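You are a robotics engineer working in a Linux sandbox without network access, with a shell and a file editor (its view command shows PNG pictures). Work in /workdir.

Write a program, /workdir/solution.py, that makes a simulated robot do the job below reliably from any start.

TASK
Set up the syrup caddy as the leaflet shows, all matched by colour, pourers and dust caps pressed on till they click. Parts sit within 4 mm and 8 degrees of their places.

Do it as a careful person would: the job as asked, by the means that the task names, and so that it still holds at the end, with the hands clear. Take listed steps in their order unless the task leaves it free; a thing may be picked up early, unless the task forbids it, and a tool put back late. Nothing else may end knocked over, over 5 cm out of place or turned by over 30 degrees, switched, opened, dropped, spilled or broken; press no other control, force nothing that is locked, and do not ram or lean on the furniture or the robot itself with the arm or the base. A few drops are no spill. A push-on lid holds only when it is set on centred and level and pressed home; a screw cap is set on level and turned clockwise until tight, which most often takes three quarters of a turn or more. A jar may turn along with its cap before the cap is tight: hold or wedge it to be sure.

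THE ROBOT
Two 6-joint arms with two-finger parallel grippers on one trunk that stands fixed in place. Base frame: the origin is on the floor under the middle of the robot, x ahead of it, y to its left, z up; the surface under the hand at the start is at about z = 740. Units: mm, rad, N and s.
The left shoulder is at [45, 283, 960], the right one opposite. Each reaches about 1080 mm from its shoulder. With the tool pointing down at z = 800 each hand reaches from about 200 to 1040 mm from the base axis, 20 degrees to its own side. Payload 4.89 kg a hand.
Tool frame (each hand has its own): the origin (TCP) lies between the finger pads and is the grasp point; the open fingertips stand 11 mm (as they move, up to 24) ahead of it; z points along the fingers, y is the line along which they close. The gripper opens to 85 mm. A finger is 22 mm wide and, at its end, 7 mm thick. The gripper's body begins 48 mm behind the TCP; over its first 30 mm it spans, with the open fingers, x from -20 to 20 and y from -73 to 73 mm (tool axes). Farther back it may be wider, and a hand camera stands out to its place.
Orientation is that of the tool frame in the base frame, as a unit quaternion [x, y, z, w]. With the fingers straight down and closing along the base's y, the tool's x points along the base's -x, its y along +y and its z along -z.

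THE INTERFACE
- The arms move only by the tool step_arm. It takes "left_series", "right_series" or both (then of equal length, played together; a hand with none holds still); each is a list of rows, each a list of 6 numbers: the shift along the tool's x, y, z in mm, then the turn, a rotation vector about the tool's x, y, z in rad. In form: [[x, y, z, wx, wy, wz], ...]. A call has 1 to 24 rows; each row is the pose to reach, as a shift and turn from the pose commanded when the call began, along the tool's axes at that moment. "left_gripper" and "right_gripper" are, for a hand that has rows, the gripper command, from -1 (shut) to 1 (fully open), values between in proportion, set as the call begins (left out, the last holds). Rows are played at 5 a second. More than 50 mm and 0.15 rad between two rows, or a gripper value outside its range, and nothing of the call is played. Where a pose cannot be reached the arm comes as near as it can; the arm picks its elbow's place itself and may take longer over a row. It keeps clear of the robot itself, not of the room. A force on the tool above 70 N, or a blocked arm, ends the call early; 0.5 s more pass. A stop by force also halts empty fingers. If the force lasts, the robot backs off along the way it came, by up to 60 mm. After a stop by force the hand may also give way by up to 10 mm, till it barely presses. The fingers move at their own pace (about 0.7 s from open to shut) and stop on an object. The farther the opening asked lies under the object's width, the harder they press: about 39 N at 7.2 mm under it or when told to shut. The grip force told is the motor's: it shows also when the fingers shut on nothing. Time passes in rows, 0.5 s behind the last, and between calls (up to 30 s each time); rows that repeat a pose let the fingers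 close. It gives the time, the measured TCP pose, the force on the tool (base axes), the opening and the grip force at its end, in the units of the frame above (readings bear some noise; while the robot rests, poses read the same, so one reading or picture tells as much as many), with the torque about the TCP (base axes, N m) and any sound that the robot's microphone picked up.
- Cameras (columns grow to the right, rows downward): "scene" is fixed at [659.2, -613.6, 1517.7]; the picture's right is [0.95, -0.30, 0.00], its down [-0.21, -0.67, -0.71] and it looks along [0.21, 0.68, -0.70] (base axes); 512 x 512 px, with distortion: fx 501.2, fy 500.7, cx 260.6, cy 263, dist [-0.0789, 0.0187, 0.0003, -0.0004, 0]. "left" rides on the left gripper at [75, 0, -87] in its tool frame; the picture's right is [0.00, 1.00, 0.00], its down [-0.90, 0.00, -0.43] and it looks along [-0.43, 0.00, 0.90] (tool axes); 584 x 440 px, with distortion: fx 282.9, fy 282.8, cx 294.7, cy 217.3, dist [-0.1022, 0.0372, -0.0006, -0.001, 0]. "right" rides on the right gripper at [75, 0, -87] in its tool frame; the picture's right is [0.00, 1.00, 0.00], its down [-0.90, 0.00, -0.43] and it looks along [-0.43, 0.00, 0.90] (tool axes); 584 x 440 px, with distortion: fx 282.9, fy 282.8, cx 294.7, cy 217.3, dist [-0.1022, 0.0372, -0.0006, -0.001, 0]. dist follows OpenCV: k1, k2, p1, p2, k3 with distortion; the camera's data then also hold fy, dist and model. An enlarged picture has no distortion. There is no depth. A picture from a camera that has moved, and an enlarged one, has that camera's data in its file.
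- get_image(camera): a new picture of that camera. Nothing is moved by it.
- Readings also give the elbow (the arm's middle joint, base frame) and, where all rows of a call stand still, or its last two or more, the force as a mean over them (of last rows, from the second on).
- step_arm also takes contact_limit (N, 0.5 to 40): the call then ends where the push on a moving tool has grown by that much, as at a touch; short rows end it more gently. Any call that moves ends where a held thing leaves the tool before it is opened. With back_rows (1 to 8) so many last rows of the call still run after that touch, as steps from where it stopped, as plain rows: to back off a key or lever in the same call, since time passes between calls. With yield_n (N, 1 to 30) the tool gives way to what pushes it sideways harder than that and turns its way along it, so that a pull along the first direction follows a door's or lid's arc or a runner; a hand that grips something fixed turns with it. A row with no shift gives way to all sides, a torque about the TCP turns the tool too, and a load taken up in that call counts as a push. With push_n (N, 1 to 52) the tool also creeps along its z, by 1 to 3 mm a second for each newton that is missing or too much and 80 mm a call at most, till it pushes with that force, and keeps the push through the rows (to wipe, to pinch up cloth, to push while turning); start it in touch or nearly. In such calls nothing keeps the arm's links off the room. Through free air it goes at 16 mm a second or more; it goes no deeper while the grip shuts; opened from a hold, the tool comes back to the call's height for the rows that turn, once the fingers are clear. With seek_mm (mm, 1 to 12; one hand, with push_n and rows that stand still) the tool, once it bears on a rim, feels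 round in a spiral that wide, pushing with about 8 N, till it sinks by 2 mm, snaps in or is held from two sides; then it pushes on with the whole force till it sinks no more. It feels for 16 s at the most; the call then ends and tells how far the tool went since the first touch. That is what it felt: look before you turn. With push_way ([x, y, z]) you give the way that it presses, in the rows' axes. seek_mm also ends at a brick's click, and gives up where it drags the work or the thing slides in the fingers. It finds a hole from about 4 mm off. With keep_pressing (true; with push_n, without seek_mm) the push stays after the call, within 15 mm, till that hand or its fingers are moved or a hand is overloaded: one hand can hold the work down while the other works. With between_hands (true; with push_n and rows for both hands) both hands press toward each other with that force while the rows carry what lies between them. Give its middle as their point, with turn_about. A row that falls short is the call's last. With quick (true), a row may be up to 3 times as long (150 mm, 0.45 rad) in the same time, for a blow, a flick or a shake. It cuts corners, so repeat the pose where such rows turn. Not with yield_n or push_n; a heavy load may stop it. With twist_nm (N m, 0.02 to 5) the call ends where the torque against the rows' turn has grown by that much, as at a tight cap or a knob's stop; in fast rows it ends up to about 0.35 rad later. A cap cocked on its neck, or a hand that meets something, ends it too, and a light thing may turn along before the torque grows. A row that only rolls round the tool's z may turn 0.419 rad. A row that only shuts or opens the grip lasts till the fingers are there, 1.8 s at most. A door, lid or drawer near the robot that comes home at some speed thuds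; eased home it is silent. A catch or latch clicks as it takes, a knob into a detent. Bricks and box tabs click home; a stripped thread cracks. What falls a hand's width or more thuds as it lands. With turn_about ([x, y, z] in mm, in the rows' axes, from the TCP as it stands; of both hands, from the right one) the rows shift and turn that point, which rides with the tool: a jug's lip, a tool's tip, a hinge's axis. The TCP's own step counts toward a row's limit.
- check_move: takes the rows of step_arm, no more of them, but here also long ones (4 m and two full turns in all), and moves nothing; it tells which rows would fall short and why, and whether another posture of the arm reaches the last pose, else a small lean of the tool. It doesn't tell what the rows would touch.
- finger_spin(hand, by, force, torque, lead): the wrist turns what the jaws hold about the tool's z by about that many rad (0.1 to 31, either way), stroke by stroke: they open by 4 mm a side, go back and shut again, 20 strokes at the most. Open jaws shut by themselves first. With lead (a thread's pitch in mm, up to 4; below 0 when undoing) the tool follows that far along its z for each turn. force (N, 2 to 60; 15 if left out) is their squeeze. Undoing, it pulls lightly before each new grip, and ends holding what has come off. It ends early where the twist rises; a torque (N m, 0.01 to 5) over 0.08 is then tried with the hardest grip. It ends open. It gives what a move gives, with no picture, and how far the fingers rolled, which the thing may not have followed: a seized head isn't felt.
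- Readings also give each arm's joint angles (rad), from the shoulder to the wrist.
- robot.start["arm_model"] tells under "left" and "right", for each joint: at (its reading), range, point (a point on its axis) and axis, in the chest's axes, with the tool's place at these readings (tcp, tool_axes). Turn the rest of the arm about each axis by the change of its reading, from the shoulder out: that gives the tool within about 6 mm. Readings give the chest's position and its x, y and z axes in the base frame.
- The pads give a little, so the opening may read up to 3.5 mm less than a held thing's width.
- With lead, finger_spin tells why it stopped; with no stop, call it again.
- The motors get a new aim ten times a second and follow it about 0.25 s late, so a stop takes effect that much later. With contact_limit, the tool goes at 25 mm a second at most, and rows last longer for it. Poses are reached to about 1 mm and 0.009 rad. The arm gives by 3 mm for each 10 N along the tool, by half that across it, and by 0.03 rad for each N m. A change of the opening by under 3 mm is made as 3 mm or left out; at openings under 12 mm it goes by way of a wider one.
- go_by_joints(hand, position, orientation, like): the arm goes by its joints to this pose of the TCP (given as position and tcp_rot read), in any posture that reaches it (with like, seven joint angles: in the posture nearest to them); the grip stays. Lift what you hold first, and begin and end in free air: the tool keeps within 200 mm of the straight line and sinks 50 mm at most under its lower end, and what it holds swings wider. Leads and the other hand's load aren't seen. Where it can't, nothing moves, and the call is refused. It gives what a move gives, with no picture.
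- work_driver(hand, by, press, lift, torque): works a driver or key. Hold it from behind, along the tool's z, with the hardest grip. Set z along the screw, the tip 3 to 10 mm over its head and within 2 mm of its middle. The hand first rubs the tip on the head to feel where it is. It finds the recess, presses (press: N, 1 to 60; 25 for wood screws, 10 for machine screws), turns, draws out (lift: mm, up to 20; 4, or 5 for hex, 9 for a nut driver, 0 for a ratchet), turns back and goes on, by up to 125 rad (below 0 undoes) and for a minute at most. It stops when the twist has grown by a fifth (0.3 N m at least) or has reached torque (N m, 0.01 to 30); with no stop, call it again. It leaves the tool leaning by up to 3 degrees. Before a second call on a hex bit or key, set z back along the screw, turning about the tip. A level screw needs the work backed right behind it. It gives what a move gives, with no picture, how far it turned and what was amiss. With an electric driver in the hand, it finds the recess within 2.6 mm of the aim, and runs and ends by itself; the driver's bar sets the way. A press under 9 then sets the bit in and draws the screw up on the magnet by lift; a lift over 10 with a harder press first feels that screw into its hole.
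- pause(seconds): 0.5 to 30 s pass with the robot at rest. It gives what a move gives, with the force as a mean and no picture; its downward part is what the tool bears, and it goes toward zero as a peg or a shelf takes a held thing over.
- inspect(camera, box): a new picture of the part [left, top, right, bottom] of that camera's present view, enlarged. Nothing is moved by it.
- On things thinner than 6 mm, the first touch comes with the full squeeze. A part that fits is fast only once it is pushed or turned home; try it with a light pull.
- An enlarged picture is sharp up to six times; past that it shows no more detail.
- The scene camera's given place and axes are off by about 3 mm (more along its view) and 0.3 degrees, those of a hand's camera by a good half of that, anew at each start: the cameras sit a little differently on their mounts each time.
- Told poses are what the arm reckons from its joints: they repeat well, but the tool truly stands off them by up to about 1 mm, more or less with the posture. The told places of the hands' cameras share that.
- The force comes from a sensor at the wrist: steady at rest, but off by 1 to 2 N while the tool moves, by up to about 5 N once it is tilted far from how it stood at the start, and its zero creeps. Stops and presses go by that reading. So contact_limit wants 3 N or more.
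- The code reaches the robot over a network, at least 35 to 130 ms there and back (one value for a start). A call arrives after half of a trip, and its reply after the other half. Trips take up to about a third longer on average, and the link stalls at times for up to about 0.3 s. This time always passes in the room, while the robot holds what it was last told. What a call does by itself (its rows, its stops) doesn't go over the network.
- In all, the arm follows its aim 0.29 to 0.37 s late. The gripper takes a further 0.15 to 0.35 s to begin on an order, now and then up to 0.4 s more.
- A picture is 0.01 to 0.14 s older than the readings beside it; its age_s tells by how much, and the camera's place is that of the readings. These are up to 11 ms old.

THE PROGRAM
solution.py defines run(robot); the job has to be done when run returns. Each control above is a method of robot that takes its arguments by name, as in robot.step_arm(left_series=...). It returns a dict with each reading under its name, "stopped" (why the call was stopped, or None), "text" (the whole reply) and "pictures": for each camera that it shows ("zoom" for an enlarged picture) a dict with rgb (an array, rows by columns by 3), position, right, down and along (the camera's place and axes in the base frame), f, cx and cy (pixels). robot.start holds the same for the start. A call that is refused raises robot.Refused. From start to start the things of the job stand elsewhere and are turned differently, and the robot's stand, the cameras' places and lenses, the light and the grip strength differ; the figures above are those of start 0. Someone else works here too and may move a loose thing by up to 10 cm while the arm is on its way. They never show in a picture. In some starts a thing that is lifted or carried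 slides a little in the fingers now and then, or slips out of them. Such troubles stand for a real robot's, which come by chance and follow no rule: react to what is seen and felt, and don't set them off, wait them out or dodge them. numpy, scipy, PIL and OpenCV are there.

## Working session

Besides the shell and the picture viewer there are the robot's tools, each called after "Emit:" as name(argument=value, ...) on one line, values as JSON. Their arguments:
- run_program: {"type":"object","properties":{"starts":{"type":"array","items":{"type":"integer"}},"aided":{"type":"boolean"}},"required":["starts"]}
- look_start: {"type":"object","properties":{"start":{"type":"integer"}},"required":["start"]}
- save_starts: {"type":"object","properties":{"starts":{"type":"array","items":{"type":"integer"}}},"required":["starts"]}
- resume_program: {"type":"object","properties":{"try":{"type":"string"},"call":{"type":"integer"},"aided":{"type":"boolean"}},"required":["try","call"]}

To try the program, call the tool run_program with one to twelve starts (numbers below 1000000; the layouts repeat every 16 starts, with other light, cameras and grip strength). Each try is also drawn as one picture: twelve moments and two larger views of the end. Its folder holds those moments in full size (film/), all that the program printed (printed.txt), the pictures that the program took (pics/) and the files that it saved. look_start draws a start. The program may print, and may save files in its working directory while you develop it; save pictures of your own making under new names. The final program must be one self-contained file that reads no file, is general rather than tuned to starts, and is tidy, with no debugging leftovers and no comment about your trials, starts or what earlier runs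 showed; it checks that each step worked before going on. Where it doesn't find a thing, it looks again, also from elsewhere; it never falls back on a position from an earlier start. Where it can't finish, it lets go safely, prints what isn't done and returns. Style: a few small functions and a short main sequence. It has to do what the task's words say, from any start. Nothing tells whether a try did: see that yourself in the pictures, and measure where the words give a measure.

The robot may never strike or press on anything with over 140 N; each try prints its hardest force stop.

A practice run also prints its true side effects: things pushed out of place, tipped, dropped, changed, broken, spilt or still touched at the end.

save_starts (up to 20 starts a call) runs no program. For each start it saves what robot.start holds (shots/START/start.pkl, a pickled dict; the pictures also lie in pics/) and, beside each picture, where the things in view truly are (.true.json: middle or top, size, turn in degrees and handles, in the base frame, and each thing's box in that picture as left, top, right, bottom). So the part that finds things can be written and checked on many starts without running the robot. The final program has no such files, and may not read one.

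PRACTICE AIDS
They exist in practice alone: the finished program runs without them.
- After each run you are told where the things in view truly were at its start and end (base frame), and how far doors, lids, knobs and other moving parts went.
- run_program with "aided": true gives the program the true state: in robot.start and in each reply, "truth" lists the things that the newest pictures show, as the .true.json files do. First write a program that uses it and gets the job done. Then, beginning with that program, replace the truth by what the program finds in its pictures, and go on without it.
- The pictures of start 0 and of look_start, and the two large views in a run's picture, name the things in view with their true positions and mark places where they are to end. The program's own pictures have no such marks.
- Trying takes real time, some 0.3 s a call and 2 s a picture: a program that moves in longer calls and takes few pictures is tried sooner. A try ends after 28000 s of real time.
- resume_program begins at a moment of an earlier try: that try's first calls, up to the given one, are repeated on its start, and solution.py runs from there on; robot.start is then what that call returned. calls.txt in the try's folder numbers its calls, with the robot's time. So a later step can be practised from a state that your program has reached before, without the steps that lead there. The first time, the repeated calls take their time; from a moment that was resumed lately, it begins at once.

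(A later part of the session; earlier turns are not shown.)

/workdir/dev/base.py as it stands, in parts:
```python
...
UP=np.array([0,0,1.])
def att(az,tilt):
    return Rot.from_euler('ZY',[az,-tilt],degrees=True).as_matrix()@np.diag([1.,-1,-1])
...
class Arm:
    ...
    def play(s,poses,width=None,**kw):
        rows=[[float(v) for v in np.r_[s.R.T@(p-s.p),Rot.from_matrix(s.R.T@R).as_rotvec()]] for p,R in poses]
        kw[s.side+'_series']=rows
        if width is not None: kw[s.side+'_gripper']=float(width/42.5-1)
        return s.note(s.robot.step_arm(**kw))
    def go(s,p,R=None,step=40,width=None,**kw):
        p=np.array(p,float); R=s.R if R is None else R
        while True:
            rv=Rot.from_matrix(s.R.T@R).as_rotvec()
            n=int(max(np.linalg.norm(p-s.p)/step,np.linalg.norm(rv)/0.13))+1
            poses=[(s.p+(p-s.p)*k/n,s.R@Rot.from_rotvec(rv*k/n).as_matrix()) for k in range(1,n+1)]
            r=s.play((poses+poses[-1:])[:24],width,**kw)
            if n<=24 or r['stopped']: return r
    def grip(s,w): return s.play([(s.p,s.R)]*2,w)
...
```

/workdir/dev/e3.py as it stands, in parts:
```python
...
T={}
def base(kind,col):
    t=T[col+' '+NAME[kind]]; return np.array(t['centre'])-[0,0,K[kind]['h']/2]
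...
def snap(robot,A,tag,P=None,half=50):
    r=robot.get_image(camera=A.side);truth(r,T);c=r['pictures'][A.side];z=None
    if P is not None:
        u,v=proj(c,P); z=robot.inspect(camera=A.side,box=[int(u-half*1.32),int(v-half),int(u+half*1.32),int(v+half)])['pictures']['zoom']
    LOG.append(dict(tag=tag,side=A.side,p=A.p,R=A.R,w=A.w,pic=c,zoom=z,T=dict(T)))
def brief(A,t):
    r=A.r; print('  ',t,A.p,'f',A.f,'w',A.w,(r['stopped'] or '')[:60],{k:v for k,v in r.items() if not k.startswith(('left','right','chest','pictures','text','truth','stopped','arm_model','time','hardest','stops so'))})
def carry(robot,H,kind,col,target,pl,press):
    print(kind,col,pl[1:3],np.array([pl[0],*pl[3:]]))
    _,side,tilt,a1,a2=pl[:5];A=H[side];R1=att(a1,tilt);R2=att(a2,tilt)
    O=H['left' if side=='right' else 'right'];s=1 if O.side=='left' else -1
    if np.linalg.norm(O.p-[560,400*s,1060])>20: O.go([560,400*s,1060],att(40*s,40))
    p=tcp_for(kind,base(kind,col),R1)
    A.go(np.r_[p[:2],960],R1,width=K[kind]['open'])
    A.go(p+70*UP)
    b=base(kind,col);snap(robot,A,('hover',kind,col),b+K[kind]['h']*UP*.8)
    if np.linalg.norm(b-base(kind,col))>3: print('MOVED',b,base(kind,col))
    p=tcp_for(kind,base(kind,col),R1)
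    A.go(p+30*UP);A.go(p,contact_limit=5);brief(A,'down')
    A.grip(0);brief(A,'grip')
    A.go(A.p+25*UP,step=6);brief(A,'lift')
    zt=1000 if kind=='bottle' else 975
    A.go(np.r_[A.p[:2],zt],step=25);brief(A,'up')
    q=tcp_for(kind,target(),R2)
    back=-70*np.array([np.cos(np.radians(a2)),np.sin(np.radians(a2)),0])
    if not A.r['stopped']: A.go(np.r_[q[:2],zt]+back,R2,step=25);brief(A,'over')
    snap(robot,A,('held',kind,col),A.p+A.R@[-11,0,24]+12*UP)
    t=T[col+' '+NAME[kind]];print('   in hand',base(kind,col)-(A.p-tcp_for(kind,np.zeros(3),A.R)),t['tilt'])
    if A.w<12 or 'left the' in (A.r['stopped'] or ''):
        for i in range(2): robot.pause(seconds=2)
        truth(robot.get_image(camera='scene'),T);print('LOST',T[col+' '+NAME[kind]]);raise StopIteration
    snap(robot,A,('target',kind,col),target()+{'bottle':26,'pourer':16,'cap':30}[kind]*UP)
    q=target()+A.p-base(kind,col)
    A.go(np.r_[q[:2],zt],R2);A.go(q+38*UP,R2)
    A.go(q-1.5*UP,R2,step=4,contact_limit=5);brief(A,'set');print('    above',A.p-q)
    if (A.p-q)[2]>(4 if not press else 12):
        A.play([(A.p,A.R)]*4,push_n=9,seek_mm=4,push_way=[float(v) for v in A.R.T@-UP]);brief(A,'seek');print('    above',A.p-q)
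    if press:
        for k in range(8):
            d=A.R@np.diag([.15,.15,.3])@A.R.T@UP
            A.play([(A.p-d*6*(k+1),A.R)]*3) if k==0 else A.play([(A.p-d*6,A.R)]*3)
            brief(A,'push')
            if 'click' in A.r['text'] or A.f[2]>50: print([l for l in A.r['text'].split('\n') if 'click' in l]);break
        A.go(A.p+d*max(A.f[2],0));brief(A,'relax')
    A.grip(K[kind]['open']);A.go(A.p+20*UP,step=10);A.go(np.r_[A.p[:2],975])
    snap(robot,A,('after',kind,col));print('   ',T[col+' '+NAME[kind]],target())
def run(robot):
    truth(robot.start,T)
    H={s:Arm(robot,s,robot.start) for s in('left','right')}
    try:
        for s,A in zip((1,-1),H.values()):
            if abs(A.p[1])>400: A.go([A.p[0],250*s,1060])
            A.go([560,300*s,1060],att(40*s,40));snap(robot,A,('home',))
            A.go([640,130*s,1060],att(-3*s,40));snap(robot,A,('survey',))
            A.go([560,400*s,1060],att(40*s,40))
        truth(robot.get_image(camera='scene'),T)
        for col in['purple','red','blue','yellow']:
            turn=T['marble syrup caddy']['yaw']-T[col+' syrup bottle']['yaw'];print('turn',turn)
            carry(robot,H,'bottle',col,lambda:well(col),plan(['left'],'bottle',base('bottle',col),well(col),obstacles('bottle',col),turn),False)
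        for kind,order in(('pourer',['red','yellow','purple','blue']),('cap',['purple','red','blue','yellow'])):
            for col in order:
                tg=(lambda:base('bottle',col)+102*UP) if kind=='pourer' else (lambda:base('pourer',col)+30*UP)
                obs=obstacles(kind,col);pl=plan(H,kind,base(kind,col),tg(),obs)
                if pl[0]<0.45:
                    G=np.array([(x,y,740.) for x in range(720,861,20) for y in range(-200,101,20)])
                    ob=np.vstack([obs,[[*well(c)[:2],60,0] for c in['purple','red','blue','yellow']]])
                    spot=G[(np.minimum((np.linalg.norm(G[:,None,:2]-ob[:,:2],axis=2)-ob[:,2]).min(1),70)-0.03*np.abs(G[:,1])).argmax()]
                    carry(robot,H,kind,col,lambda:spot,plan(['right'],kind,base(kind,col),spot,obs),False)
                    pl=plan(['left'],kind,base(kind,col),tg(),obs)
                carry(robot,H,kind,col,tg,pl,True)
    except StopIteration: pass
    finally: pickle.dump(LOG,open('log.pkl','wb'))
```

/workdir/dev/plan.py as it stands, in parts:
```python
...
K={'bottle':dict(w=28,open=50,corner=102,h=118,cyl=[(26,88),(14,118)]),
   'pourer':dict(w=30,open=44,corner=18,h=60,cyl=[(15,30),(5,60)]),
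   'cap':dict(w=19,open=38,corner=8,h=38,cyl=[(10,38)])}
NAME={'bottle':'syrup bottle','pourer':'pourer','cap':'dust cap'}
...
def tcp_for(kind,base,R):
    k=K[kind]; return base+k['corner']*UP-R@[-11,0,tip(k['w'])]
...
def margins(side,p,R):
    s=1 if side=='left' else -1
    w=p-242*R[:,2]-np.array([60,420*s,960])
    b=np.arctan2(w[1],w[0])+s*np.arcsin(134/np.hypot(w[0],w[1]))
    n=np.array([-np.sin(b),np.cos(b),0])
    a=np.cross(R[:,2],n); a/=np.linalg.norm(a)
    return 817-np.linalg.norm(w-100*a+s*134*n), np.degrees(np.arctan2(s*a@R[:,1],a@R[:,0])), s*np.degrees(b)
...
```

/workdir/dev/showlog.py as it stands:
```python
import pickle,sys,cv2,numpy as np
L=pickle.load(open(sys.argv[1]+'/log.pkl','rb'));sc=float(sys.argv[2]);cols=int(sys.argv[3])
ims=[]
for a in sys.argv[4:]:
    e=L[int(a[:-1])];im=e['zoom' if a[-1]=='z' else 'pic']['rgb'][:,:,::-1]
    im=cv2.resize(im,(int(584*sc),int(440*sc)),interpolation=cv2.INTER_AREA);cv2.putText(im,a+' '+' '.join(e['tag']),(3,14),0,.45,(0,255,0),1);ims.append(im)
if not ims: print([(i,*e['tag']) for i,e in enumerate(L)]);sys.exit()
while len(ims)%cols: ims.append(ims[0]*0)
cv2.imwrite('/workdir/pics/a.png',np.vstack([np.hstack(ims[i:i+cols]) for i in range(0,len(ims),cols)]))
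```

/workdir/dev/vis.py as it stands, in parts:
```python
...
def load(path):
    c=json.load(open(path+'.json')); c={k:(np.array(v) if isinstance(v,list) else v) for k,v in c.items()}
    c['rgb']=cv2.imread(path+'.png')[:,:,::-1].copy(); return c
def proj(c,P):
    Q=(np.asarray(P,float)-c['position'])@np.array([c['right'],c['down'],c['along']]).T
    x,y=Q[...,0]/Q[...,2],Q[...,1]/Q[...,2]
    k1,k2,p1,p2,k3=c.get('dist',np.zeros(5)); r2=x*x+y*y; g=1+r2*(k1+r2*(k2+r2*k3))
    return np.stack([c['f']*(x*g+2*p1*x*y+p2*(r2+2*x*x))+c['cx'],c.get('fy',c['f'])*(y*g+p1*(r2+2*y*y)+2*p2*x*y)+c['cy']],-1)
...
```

Emit:
run_program(starts=[4], aided=true)

```text
start 4: the program ran to its end; ended at 503 s after 361 calls; force stops 0; side effects: none; picture: runs/009_start4/film.png
truly, at the start (base frame, mm): marble syrup caddy middle [922.0, 129.0, 757.0], turned -96.0 degrees; purple syrup bottle middle [755.0, 250.0, 799.0], turned -95.0 degrees; red syrup bottle middle [1063.0, 450.0, 799.0], turned -81.0 degrees; blue syrup bottle middle [928.0, 351.0, 799.0], turned -83.0 degrees; yellow syrup bottle middle [968.0, 467.0, 799.0], turned -73.0 degrees; purple pourer middle [933.0, -257.0, 776.0], turned -99.0 degrees; purple dust cap middle [763.0, -54.0, 759.0], turned -119.0 degrees; red pourer middle [951.0, -142.0, 776.0], turned -99.0 degrees; red dust cap middle [844.0, -156.0, 759.0], turned -102.0 degrees; blue pourer middle [925.0, -314.0, 776.0], turned -99.0 degrees; blue dust cap middle [851.0, -81.0, 759.0], turned -68.0 degrees; yellow pourer middle [942.0, -200.0, 776.0], turned -99.0 degrees; yellow dust cap middle [807.0, -211.0, 759.0], turned -78.0 degrees
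truly, at the end (base frame, mm): marble syrup caddy middle [922.0, 129.0, 757.0], turned -96.0 degrees; purple syrup bottle middle [942.0, 248.0, 809.0], turned -94.0 degrees; red syrup bottle middle [934.0, 168.0, 809.0], turned -96.0 degrees; blue syrup bottle middle [925.0, 90.0, 809.0], turned -95.0 degrees; yellow syrup bottle middle [917.0, 10.0, 809.0], turned -97.0 degrees; purple pourer middle [942.0, 248.0, 882.0], turned -60.0 degrees; purple dust cap middle [942.0, 248.0, 901.0], turned -97.0 degrees; red pourer middle [934.0, 168.0, 883.0], turned -70.0 degrees; red dust cap middle [934.0, 168.0, 903.0], turned -72.0 degrees; blue pourer middle [925.0, 90.0, 883.0], turned -75.0 degrees; blue dust cap middle [925.0, 90.0, 902.0], turned -56.0 degrees; yellow pourer middle [917.0, 10.0, 882.0], turned -85.0 degrees; yellow dust cap middle [917.0, 10.0, 901.0], turned -67.0 degrees; beech pourer rest middle [938.0, -229.0, 751.0], turned -99.0 degrees; leaflet middle [1166.0, 172.0, 873.0], turned -87.0 degrees
3.0], 'size': [23.0, 23.0, 38.0], 'yaw': -72.0, 'tilt': 0, 'foot_top_z': [885.0, 922.0]} [934. 168. 883.]
cap blue ('left', 40) [ 0.85 -3.    9.    1.    0.76]
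   down [843.3 -80.6 773.7] f [-0.4  0.7  0.9] w 37.6  {}
   grip [843.4 -80.6 773.8] f [0.  0.6 1. ] w 18.0  {}
   lift [843.5 -80.7 799.3] f [-0.3  0.   0.8] w 18.0  {}
   up [843.3 -80.5 975.1] f [0.3 0.2 0.4] w 18.0  {}
   over [848.   77.2 974.6] f [-0.5 -0.2  1.2] w 18.0  {}
   in hand [ 0.8  -0.4   0.11] 0
   set [916.2  89.1 918.2] f [-0.5  0.4  2. ] w 18.0 stopped in row 11 (left hand): the force on the tool changed {}
    above [ 0.2 -0.1  1.6]
   push [916.7  89.4 918.1] f [-0.7 -0.1  4.5] w 18.0  {}
   push [917.   88.7 917.9] f [-1.1  0.6  6.3] w 18.0  {}
   push [917.3  89.  917.9] f [-1.7  0.1  8. ] w 18.0  {}
   push [917.4  89.2 917.8] f [-2.   0.1 11.4] w 18.0  {}
   push [918.4  88.9 918.2] f [-2.6  0.3 13.1] w 18.0  {}
   push [918.4  89.1 918. ] f [-3.1  0.3 15.6] w 18.0  {}
   push [918.2  88.7 917.2] f [-4.   0.8 16.2] w 18.0  {'heard': 'snap'}
   push [918.2  89.1 917.1] f [-5.1  0.2 19.2] w 18.0  {}
   relax [917.7  88.8 917. ] f [-3.   1.3 11.1] w 18.0  {}
    {'name': 'blue dust cap', 'centre': [925.0, 90.0, 902.0], 'size': [23.0, 23.0, 38.0], 'yaw': -56.0, 'tilt': 0, 'foot_top_z': [883.0, 921.0]} [925.  90. 883.]
cap yellow ('right', 40) [  0.85 -15.    -3.     1.     0.76]
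   down [ 800.7 -209.3  774.1] f [ 0.2 -1.  -2.6] w 38.0  {}
   grip [ 800.6 -209.3  774.1] f [ 0.3 -1.1 -2.3] w 18.0  {}
   lift [ 800.5 -209.1  798.9] f [ 0.4 -1.1 -2.5] w 18.0  {}
   up [ 800.7 -209.   974.9] f [ 0.4 -0.9 -2.9] w 18.0  {}
   over [838.7  13.1 974. ] f [ 0.2 -1.3 -2.6] w 18.0  {}
   in hand [-0.93 -0.77 -0.27] 0
   set [909.8  10.1 917.1] f [ 0.6 -0.6  1.5] w 18.0  {}
    above [ 0.1 -0.   1.1]
   push [910.1  10.5 917.1] f [-0.1 -1.5  4. ] w 18.0  {}
   push [910.3  10.3 917. ] f [-1.2 -0.3  5.6] w 18.0  {}
   push [910.7  10.  917.2] f [-1.8 -0.8  8.3] w 18.0  {}
   push [911.3  10.7 917. ] f [-2.1 -0.8  9.9] w 18.0  {}
   push [911.1  10.5 917. ] f [-2.5 -0.8 11.2] w 18.0  {}
   push [911.5  10.9 916.9] f [-3.  -0.8 13.8] w 18.0  {}
   push [911.8  11.2 916.9] f [-3.6 -1.1 15.6] w 18.0  {}
   push [911.7  10.8 916.2] f [-5.7 -1.3 18. ] w 18.0  {'heard': 'snap'}
   relax [911.3  10.6 916.1] f [-3.1 -0.8 11.6] w 18.0  {}
    {'name': 'yellow dust cap', 'centre': [917.0, 10.0, 901.0], 'size': [23.0, 23.0, 38.0], 'yaw': -67.0, 'tilt': 0, 'foot_top_z': [882.0, 920.0]} [917.  10. 882.]
```

```bash
cd /workdir; grep -v -E "^   (grip|lift|up|over|down)" runs/009_start4/printed.txt | sed -e "s/stopped in row/S/; s/the force on the tool changed//; s/'size'[^]]*\],//; s/'name': //" | cut -c1-150 | head -132
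```

```text
turn -1.0
bottle purple ('left', 40) [ 0.82 18.   18.    1.    1.  ]
   in hand [0.62 0.44 0.35] 0
   set [933.4 245.2 878. ] f [-0.9 -0.1  1.3] w 28.0 S 11 (left hand):  {}
    above [0.09 0.08 1.  ]
    {'purple syrup bottle', 'centre': [940.0, 248.0, 809.0],  'yaw': -95.0, 'tilt': 0, 'foot_top_z': [750.0, 868.0]} [940.51 247.72 750.  ]
turn -15.0
bottle red ('left', 46) [ 0.85 30.   15.    0.98  0.99]
   in hand [ 0.36 -0.38  0.44] 0
   set [922.7 165.9 876.2] f [-0.4  0.2  3.5] w 27.6  {}
    above [ 0.25 -0.15  0.2 ]
    {'red syrup bottle', 'centre': [932.0, 168.0, 809.0],  'yaw': -95.0, 'tilt': 0, 'foot_top_z': [750.0, 868.0]} [932.15 168.15 750.  ]
turn -13.0
bottle blue ('left', 40) [ 0.82 24.   12.    1.    0.99]
   in hand [ 0.89 -0.   -0.06] 0
   set [915.9  88.  877.3] f [-0.2  0.2  3.4] w 27.2  {}
    above [-0.19  0.91 -0.1 ]
    {'blue syrup bottle', 'centre': [923.0, 90.0, 809.0],  'yaw': -95.0, 'tilt': 0, 'foot_top_z': [750.0, 868.0]} [923.79  88.59 750.  ]
turn -23.0
bottle yellow ('left', 40) [ 0.82 33.    9.    1.    0.99]
   in hand [1.22 0.06 0.67] 1
   set [907.9   7.4 876.6] f [-0.4  0.1  2. ] w 27.2  {}
    above [ 0.48 -0.43 -0.1 ]
    {'yellow syrup bottle', 'centre': [915.0, 9.0, 809.0],  'yaw': -96.0, 'tilt': 0, 'foot_top_z': [750.0, 868.0]} [915.42   9.03 750.  ]
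pourer red ('right', 52) [  0.71 -15.    12.     0.98   0.63]
   in hand [ 0.49 -0.23  0.79] 0
   set [920.  165.7 894.4] f [ 1.8 -0.3  2. ] w 29.6  {}
    above [ 0.1 -0.1  1.9]
   push [920.  165.7 894.4] f [ 1.5 -0.6  3.4] w 29.6  {}
   push [920.8 166.  894.3] f [-0.2 -0.4  4.2] w 29.6  {}
   push [920.6 166.1 894.2] f [ 0.6 -1.   6. ] w 29.6  {}
   push [921.4 166.4 894.1] f [-1.5 -1.9  8.7] w 29.6  {}
   push [921.6 166.4 894.1] f [-1.3 -1.8 10.1] w 29.6  {}
   push [921.9 166.6 894.1] f [-1.5 -1.8 12. ] w 29.6  {}
   push [921.9 166.9 894. ] f [-2.2 -1.8 14.5] w 29.6  {}
   push [922.2 167.  894. ] f [-2.4 -1.8 16. ] w 29.6  {}
   relax [921.7 166.7 894. ] f [-1.8 -1.1 11.4] w 29.6  {}
    {'red pourer', 'centre': [933.0, 168.0, 883.0],  'yaw': -70.0, 'tilt': 0, 'foot_top_z': [853.0, 913.0]} [933. 168. 852.]
pourer yellow ('right', 40) [  0.75 -18.    -3.     0.97   0.67]
   in hand [-0.12 -0.74  0.13] 0
   set [908.8  10.  896.3] f [ 0.7 -1.4  1.7] w 29.2  {}
    above [ 0.5 -0.1  1.2]
   push [908.8  10.1 896.2] f [ 0.7 -1.4  4.3] w 29.2  {}
   push [908.7  10.1 896.2] f [ 0.7 -1.5  5.4] w 29.2  {}
   push [909.1  10.4 896.1] f [-1.4 -2.   8.1] w 29.2  {}
   push [909.1  10.1 896. ] f [-1.5 -1.3  9.3] w 29.2  {}
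   push [909.7  10.4 896.2] f [-1.9 -1.9 12.4] w 29.2  {}
   push [909.6  10.2 896.1] f [-2.4 -1.3 13.8] w 29.2  {}
   push [910.5  10.1 895.2] f [-3.2 -2.6 14.7] w 29.2  {'heard': 'snap'}
   push [910.9  10.2 895.2] f [-3.6 -2.4 16. ] w 29.2  {}
   relax [910.5  10.2 895.1] f [-1.6 -2.4 11.7] w 29.2  {}
    {'yellow pourer', 'centre': [916.0, 9.0, 882.0],  'yaw': -84.0, 'tilt': 0, 'foot_top_z': [852.0, 912.0]} [916.   9. 852.]
pourer purple ('right', 40) [  1.1 -18.    3.    1.    1. ]
   in hand [ 1.09 -0.41  0.6 ] 0
   set [711.7  20.6 782.8] f [ 1.3 -1.2  1.2] w 29.2  {}
    above [-0.3  0.5  0.2]
    {'purple pourer', 'centre': [719.0, 21.0, 770.0],  'yaw': -77.0, 'tilt': 0, 'foot_top_z': [740.0, 800.0]} [720.  20. 740.]
pourer purple ('left', 40) [ 0.75  0.   18.    1.    0.67]
   in hand [ 1.22  0.01 -0.17] 0
   set [932.3 245.4 896.7] f [-0.3  0.6  1.4] w 29.2 S 12 (left hand):  {}
    above [ 0.  -0.4  1.3]
   push [932.3 245.4 896.6] f [-0.7  1.   3.8] w 29.2  {}
   push [932.9 245.9 896.7] f [-0.8  0.1  5.2] w 29.2  {}
   push [932.9 245.8 896.7] f [-0.6  0.8  7.3] w 29.2  {}
   push [933.7 245.8 896.8] f [-3.   0.6 10.9] w 29.2  {}
   push [933.7 246.  896.8] f [-3.1  0.  11.9] w 29.2  {}
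   push [934.1 245.9 896.6] f [-3.6  0.5 15.6] w 29.2  {}
   push [934.  245.9 896.6] f [-3.8  0.2 16.8] w 29.2  {}
   push [934.5 246.1 895.7] f [-4.5 -0.1 17.9] w 29.2  {'heard': 'snap'}
   relax [934.2 245.9 895.7] f [-1.9  1.  11.4] w 29.2  {}
    {'purple pourer', 'centre': [941.0, 248.0, 882.0],  'yaw': -60.0, 'tilt': 0, 'foot_top_z': [852.0, 912.0]} [941. 248. 852.]
pourer blue ('right', 40) [  0.75 -24.    -0.     1.     0.67]
   in hand [-0.72 -0.3  -0.2 ] 0
   set [916.7  90.5 897.2] f [ 0.7 -1.3 -0.5] w 29.6 S 12 (right hand): the force on the tool change {}
    above [-0.1  0.2  1.8]
   push [917.1  90.5 897.1] f [ 0.2 -1.6  1.1] w 29.6  {}
   push [917.   90.5 897.1] f [ 0.5 -1.3  2.8] w 29.6  {}
   push [917.7  90.7 897.2] f [-1.  -1.1  3.8] w 29.6  {}
   push [917.7  90.4 897.1] f [-1.4 -1.   6.3] w 29.6  {}
   push [918.5  90.5 897.2] f [-1.5 -1.8  7.8] w 29.6  {}
   push [918.9  90.7 897.2] f [-2.2 -1.8 10.7] w 29.6  {}
   push [918.9  90.9 897.2] f [-2.4 -2.1 11.9] w 29.6  {}
   push [919.2  91.2 897.2] f [-2.7 -2.1 14.9] w 29.6  {}
   relax [918.9  90.7 897.2] f [-1.6 -1.6  9.3] w 29.6  {}
    {'blue pourer', 'centre': [924.0, 90.0, 883.0],  'yaw': -74.0, 'tilt': 0, 'foot_top_z': [853.0, 913.0]} [924.  90. 852.]
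cap purple ('left', 40) [ 0.85 -3.   18.    1.    0.76]
   in hand [ 0.61 -0.21  0.13] 0
   set [933.3 245.5 917.2] f [0.  0.4 1.8] w 18.0 S 11 (left hand):  {}
    above [-0.2 -0.5  1.6]
   push [933.7 245.9 917.1] f [-0.8 -0.4  4.3] w 18.0  {}
   push [933.6 245.8 917. ] f [-0.5  0.1  5.9] w 18.0  {}
   push [934.5 245.9 917.2] f [-1.6  0.5  8.2] w 18.0  {}
   push [934.8 246.1 917.1] f [-2.2  0.1 10.8] w 18.0  {}
   push [935.  246.3 917. ] f [-2.3 -0.1 12.2] w 18.0  {}
   push [934.8 246.  915.8] f [-3.8  0.2 14.1] w 18.0  {'heard': 'snap'}
   push [935.6 245.9 916.1] f [-4.9  0.5 16.2] w 18.0  {}
   push [935.6 246.2 916.1] f [-6.  -0.7 19.5] w 18.0  {}
   relax [934.7 245.9 916. ] f [-3.3  0.4 11.1] w 18.0  {}
    {'purple dust cap', 'centre': [942.0, 248.0, 901.0],  'yaw': -97.0, 'tilt': 0, 'foot_top_z': [882.0, 920.0]} [942. 248. 882.]
cap red ('left', 46) [  0.74 -15.    15.     0.67   0.74]
   in hand [ 0.58 -0.47 -0.1 ] 1
   set [923.  165.2 917.3] f [-0.9  0.7  2.3] w 18.8 S 11 (left hand):  {}
    above [ 0.2 -0.6  1.4]
   push [922.9 165.1 917.2] f [-0.6  0.4  3.5] w 18.8  {}
   push [924.1 165.3 917.1] f [-1.8  0.6  6.1] w 18.8  {}
   push [923.8 165.4 917. ] f [-1.5  1.   7.4] w 18.8  {}
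   push [924.1 165.7 916.9] f [-1.7  0.4  9.1] w 18.8  {}
   push [924.7 165.7 916.9] f [-3.1  0.8 12. ] w 18.8  {}
   push [925.3 165.4 917. ] f [-3.4  1.4 13.9] w 18.8  {}
   push [925.1 165.6 916.9] f [-3.6  0.8 15.5] w 18.8  {}
   push [925.3 165.6 916.8] f [-4.3  1.2 18.2] w 18.8  {}
   relax [924.6 165.8 916.6] f [-2.3  1.1 12.2] w 18.8  {}
    {'red dust cap', 'centre': [934.0, 168.0, 903.0],  'yaw': -72.0, 'tilt': 0, 'foot_top_z': [885.0, 922.0]} [934. 168. 883.]
cap blue ('left', 40) [ 0.85 -3.    9.    1.    0.76]
   in hand [ 0.8  -0.4   0.11] 0
   set [916.2  89.1 918.2] f [-0.5  0.4  2. ] w 18.0 S 11 (left hand):  {}
    above [ 0.2 -0.1  1.6]
   push [916.7  89.4 918.1] f [-0.7 -0.1  4.5] w 18.0  {}
   push [917.   88.7 917.9] f [-1.1  0.6  6.3] w 18.0  {}
   push [917.3  89.  917.9] f [-1.7  0.1  8. ] w 18.0  {}
   push [917.4  89.2 917.8] f [-2.   0.1 11.4] w 18.0  {}
   push [918.4  88.9 918.2] f [-2.6  0.3 13.1] w 18.0  {}
   push [918.4  89.1 918. ] f [-3.1  0.3 15.6] w 18.0  {}
   push [918.2  88.7 917.2] f [-4.   0.8 16.2] w 18.0  {'heard': 'snap'}
   push [918.2  89.1 917.1] f [-5.1  0.2 19.2] w 18.0  {}
   relax [917.7  88.8 917. ] f [-3.   1.3 11.1] w 18.0  {}
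    {'blue dust cap', 'centre': [925.0, 90.0, 902.0],  'yaw': -56.0, 'tilt': 0, 'foot_top_z': [883.0, 921.0]} [925.  90. 883.]
cap yellow ('right', 40) [  0.85 -15.    -3.     1.     0.76]
   in hand [-0.93 -0.77 -0.27] 0
   set [909.8  10.1 917.1] f [ 0.6 -0.6  1.5] w 18.0  {}
    above [ 0.1 -0.   1.1]
   push [910.1  10.5 917.1] f [-0.1 -1.5  4. ] w 18.0  {}
```

```bash
cd /workdir/dev; python3 showlog.py ../runs/009_start4 0.8 4 20z 21z 22p 22z 28z 32z 33z 34z 40z 41z 42z 51p
```

```text
(no output)
```

View /workdir/pics/a.png

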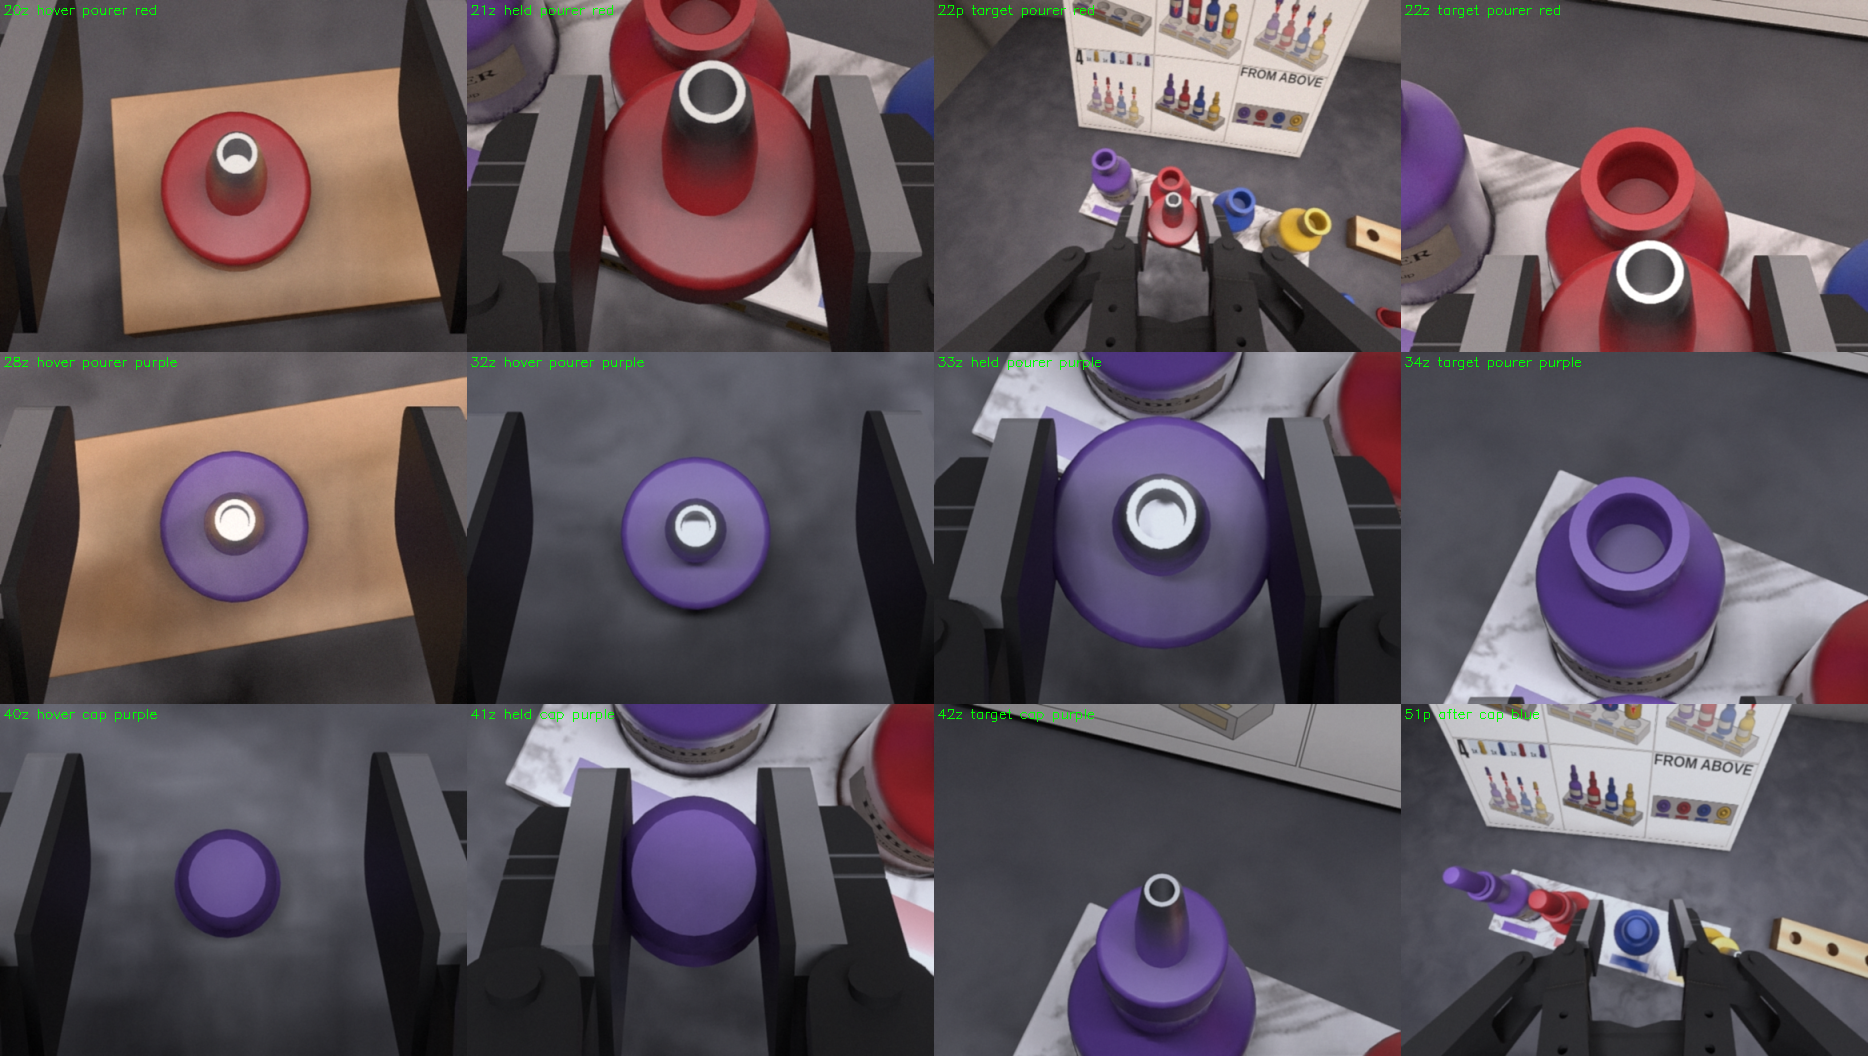

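```bash
cd /workdir/dev; python3 -c "
from vis import *
import pickle
from scipy.spatial.transform import Rotation as Rot
ims=[]
for i in range(8):
  for h in ('left','right'):
    d=pickle.load(open(f'../shots/{i}/start.pkl','rb'));c=d['pictures'][h]
    R=Rot.from_quat(d[h+'_tcp_rot']).as_matrix();p=np.array(d[h+'_position'])
    im=cv2.resize((255*(c['rgb'][235:375,130:460,::-1]/255.)**.6).astype(np.uint8),None,fx=1.4,fy=1.4,interpolation=cv2.INTER_CUBIC)
    for s in(-1,1):
      for x in(-11,11):
        for z in(11,-26.5):
          u=(proj(c,p+R@[x,42.55*s,z])-[130,235]+.5)*1.4-.5;cv2.circle(im,tuple(int(round(k)) for k in u),1,(0,255,0),-1)
    ims.append(im)
cv2.imwrite('../pics/a.png',np.vstack([np.hstack(ims[i:i+4]) for i in range(0,16,4)]))
"
```

```text
(no output)
```

View /workdir/pics/a.png

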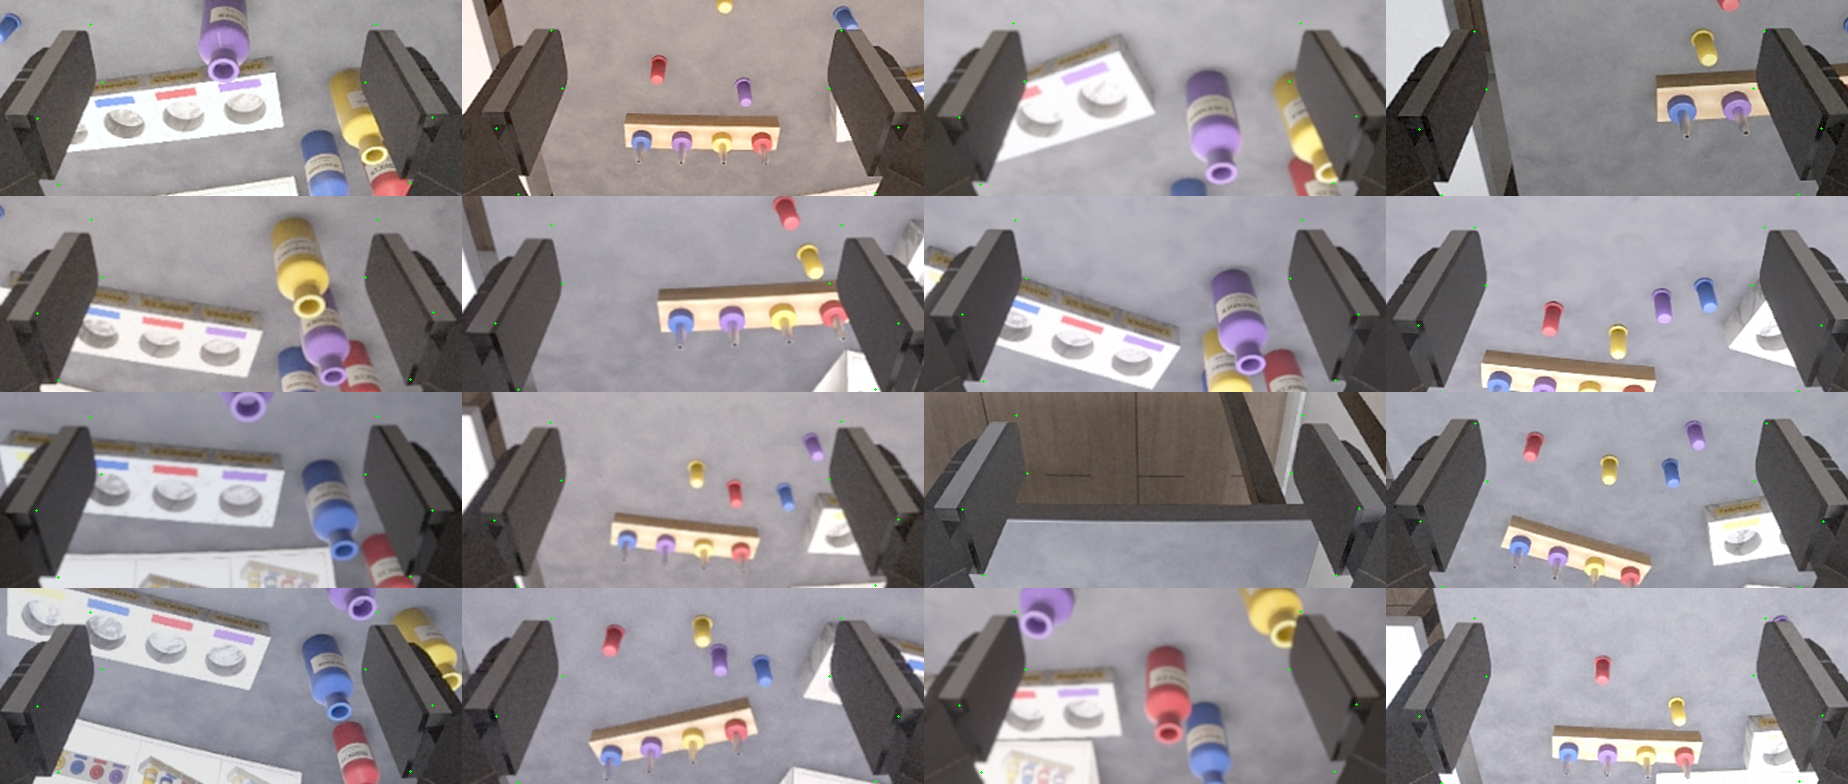

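```bash
cd /workdir/dev; python3 - <<'EOF'
s=open('e3.py').read()
a=s.index("    if press:\n");b=s.index("    A.grip(K[kind]['open']);A.go(A.p+20")
s=s[:a]+"""    if press:
        p0=A.p
        for n in (24,34,44):
            A.play([(A.p,A.R)]*10,push_n=n,push_way=[float(v) for v in A.R.T@-UP]);brief(A,'push %d'%n)
            if 'snap' in A.r.get('heard',''): break
        A.play([(A.p,A.R)]*2);brief(A,'rest')
"""+s[b:]
s=s.replace("""print('LOST',T[col+' '+NAME[kind]]);raise StopIteration""","""print('LOST',T[col+' '+NAME[kind]])
        A.go(np.r_[A.p[:2],1020],width=85);snap(robot,A,('lost',kind,col));print(T[col+' '+NAME[kind]]);GONE.add(col);return""")
s=s.replace("LOG=[]","LOG=[];GONE=set()")
s=s.replace("""            for col in order:
""","""            for col in order:
                if col in GONE: continue
""").replace("""                carry(robot,H,kind,col,tg,pl,True)""","""                if col not in GONE: carry(robot,H,kind,col,tg,pl,True)""")
s=s.replace("""A.go([640,130*s,1060],att(-3*s,40));snap(robot,A,('survey',))
""","""A.go([640,130*s,1060],att(-3*s,40));snap(robot,A,('survey',))
            c=np.array(T['marble syrup caddy']['centre'])+17*UP
            for az,tilt,dist in((5*s,30,310),(5*s,70,380),(50*s,45,330)):
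                if s<0: az+=8
                R=att(az,tilt);an=np.radians(25.5-12);p=c-dist*R@[-np.sin(an),0,np.cos(an)]-R@[75,0,-87]
                print('cal',p,np.array(margins(A.side,p,R)))
                if margins(A.side,p,R)[0]>10: A.go(p,R);snap(robot,A,('cal',))
""")
s=s.replace("""    print(kind,col,pl[1:3]""","""    T0=dict(T)
    print(kind,col,pl[1:3]""")
s=s.replace("""print('   ',T[col+' '+NAME[kind]],target())""","""t=T[col+' '+NAME[kind]];print('    ->',base(kind,col)-target(),t['yaw'],t['tilt'])
    for n in T0:
        if n!=col+' '+NAME[kind] and np.abs(np.array(T0[n]['centre'])-T[n]['centre']).max()>3: print('MOVED',n,T0[n]['centre'],T[n]['centre'])""")
s=s.replace("""    snap(robot,A,('held',kind,col)""","""    A.play([(A.p,A.R)]*2)
    snap(robot,A,('held',kind,col)""")
s=s.replace("A.go(np.r_[q[:2],zt],R2);A.go(q+38*UP,R2)","A.go(np.r_[q[:2],zt],R2);A.go(q+38*UP,R2);snap(robot,A,('last',kind,col));print('   in hand',base(kind,col)-(A.p-tcp_for(kind,np.zeros(3),A.R)),T[col+' '+NAME[kind]]['tilt'])")
s=s.replace("""    A.go(A.p+25*UP,step=6);brief(A,'lift')
    zt=1000 if kind=='bottle' else 975
    A.go(np.r_[A.p[:2],zt],step=25);brief(A,'up')""","""    A.go(A.p+25*UP,step=6);brief(A,'lift')
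    zt=1000 if kind=='bottle' else 975
    if not A.r['stopped']: A.go(np.r_[A.p[:2],zt],step=25);brief(A,'up')""").replace("[:60]","[:110]")
open('e3.py','w').write(s)
EOF
cat base.py plan.py e3.py > ../solution.py
```

```text
(no output)
```

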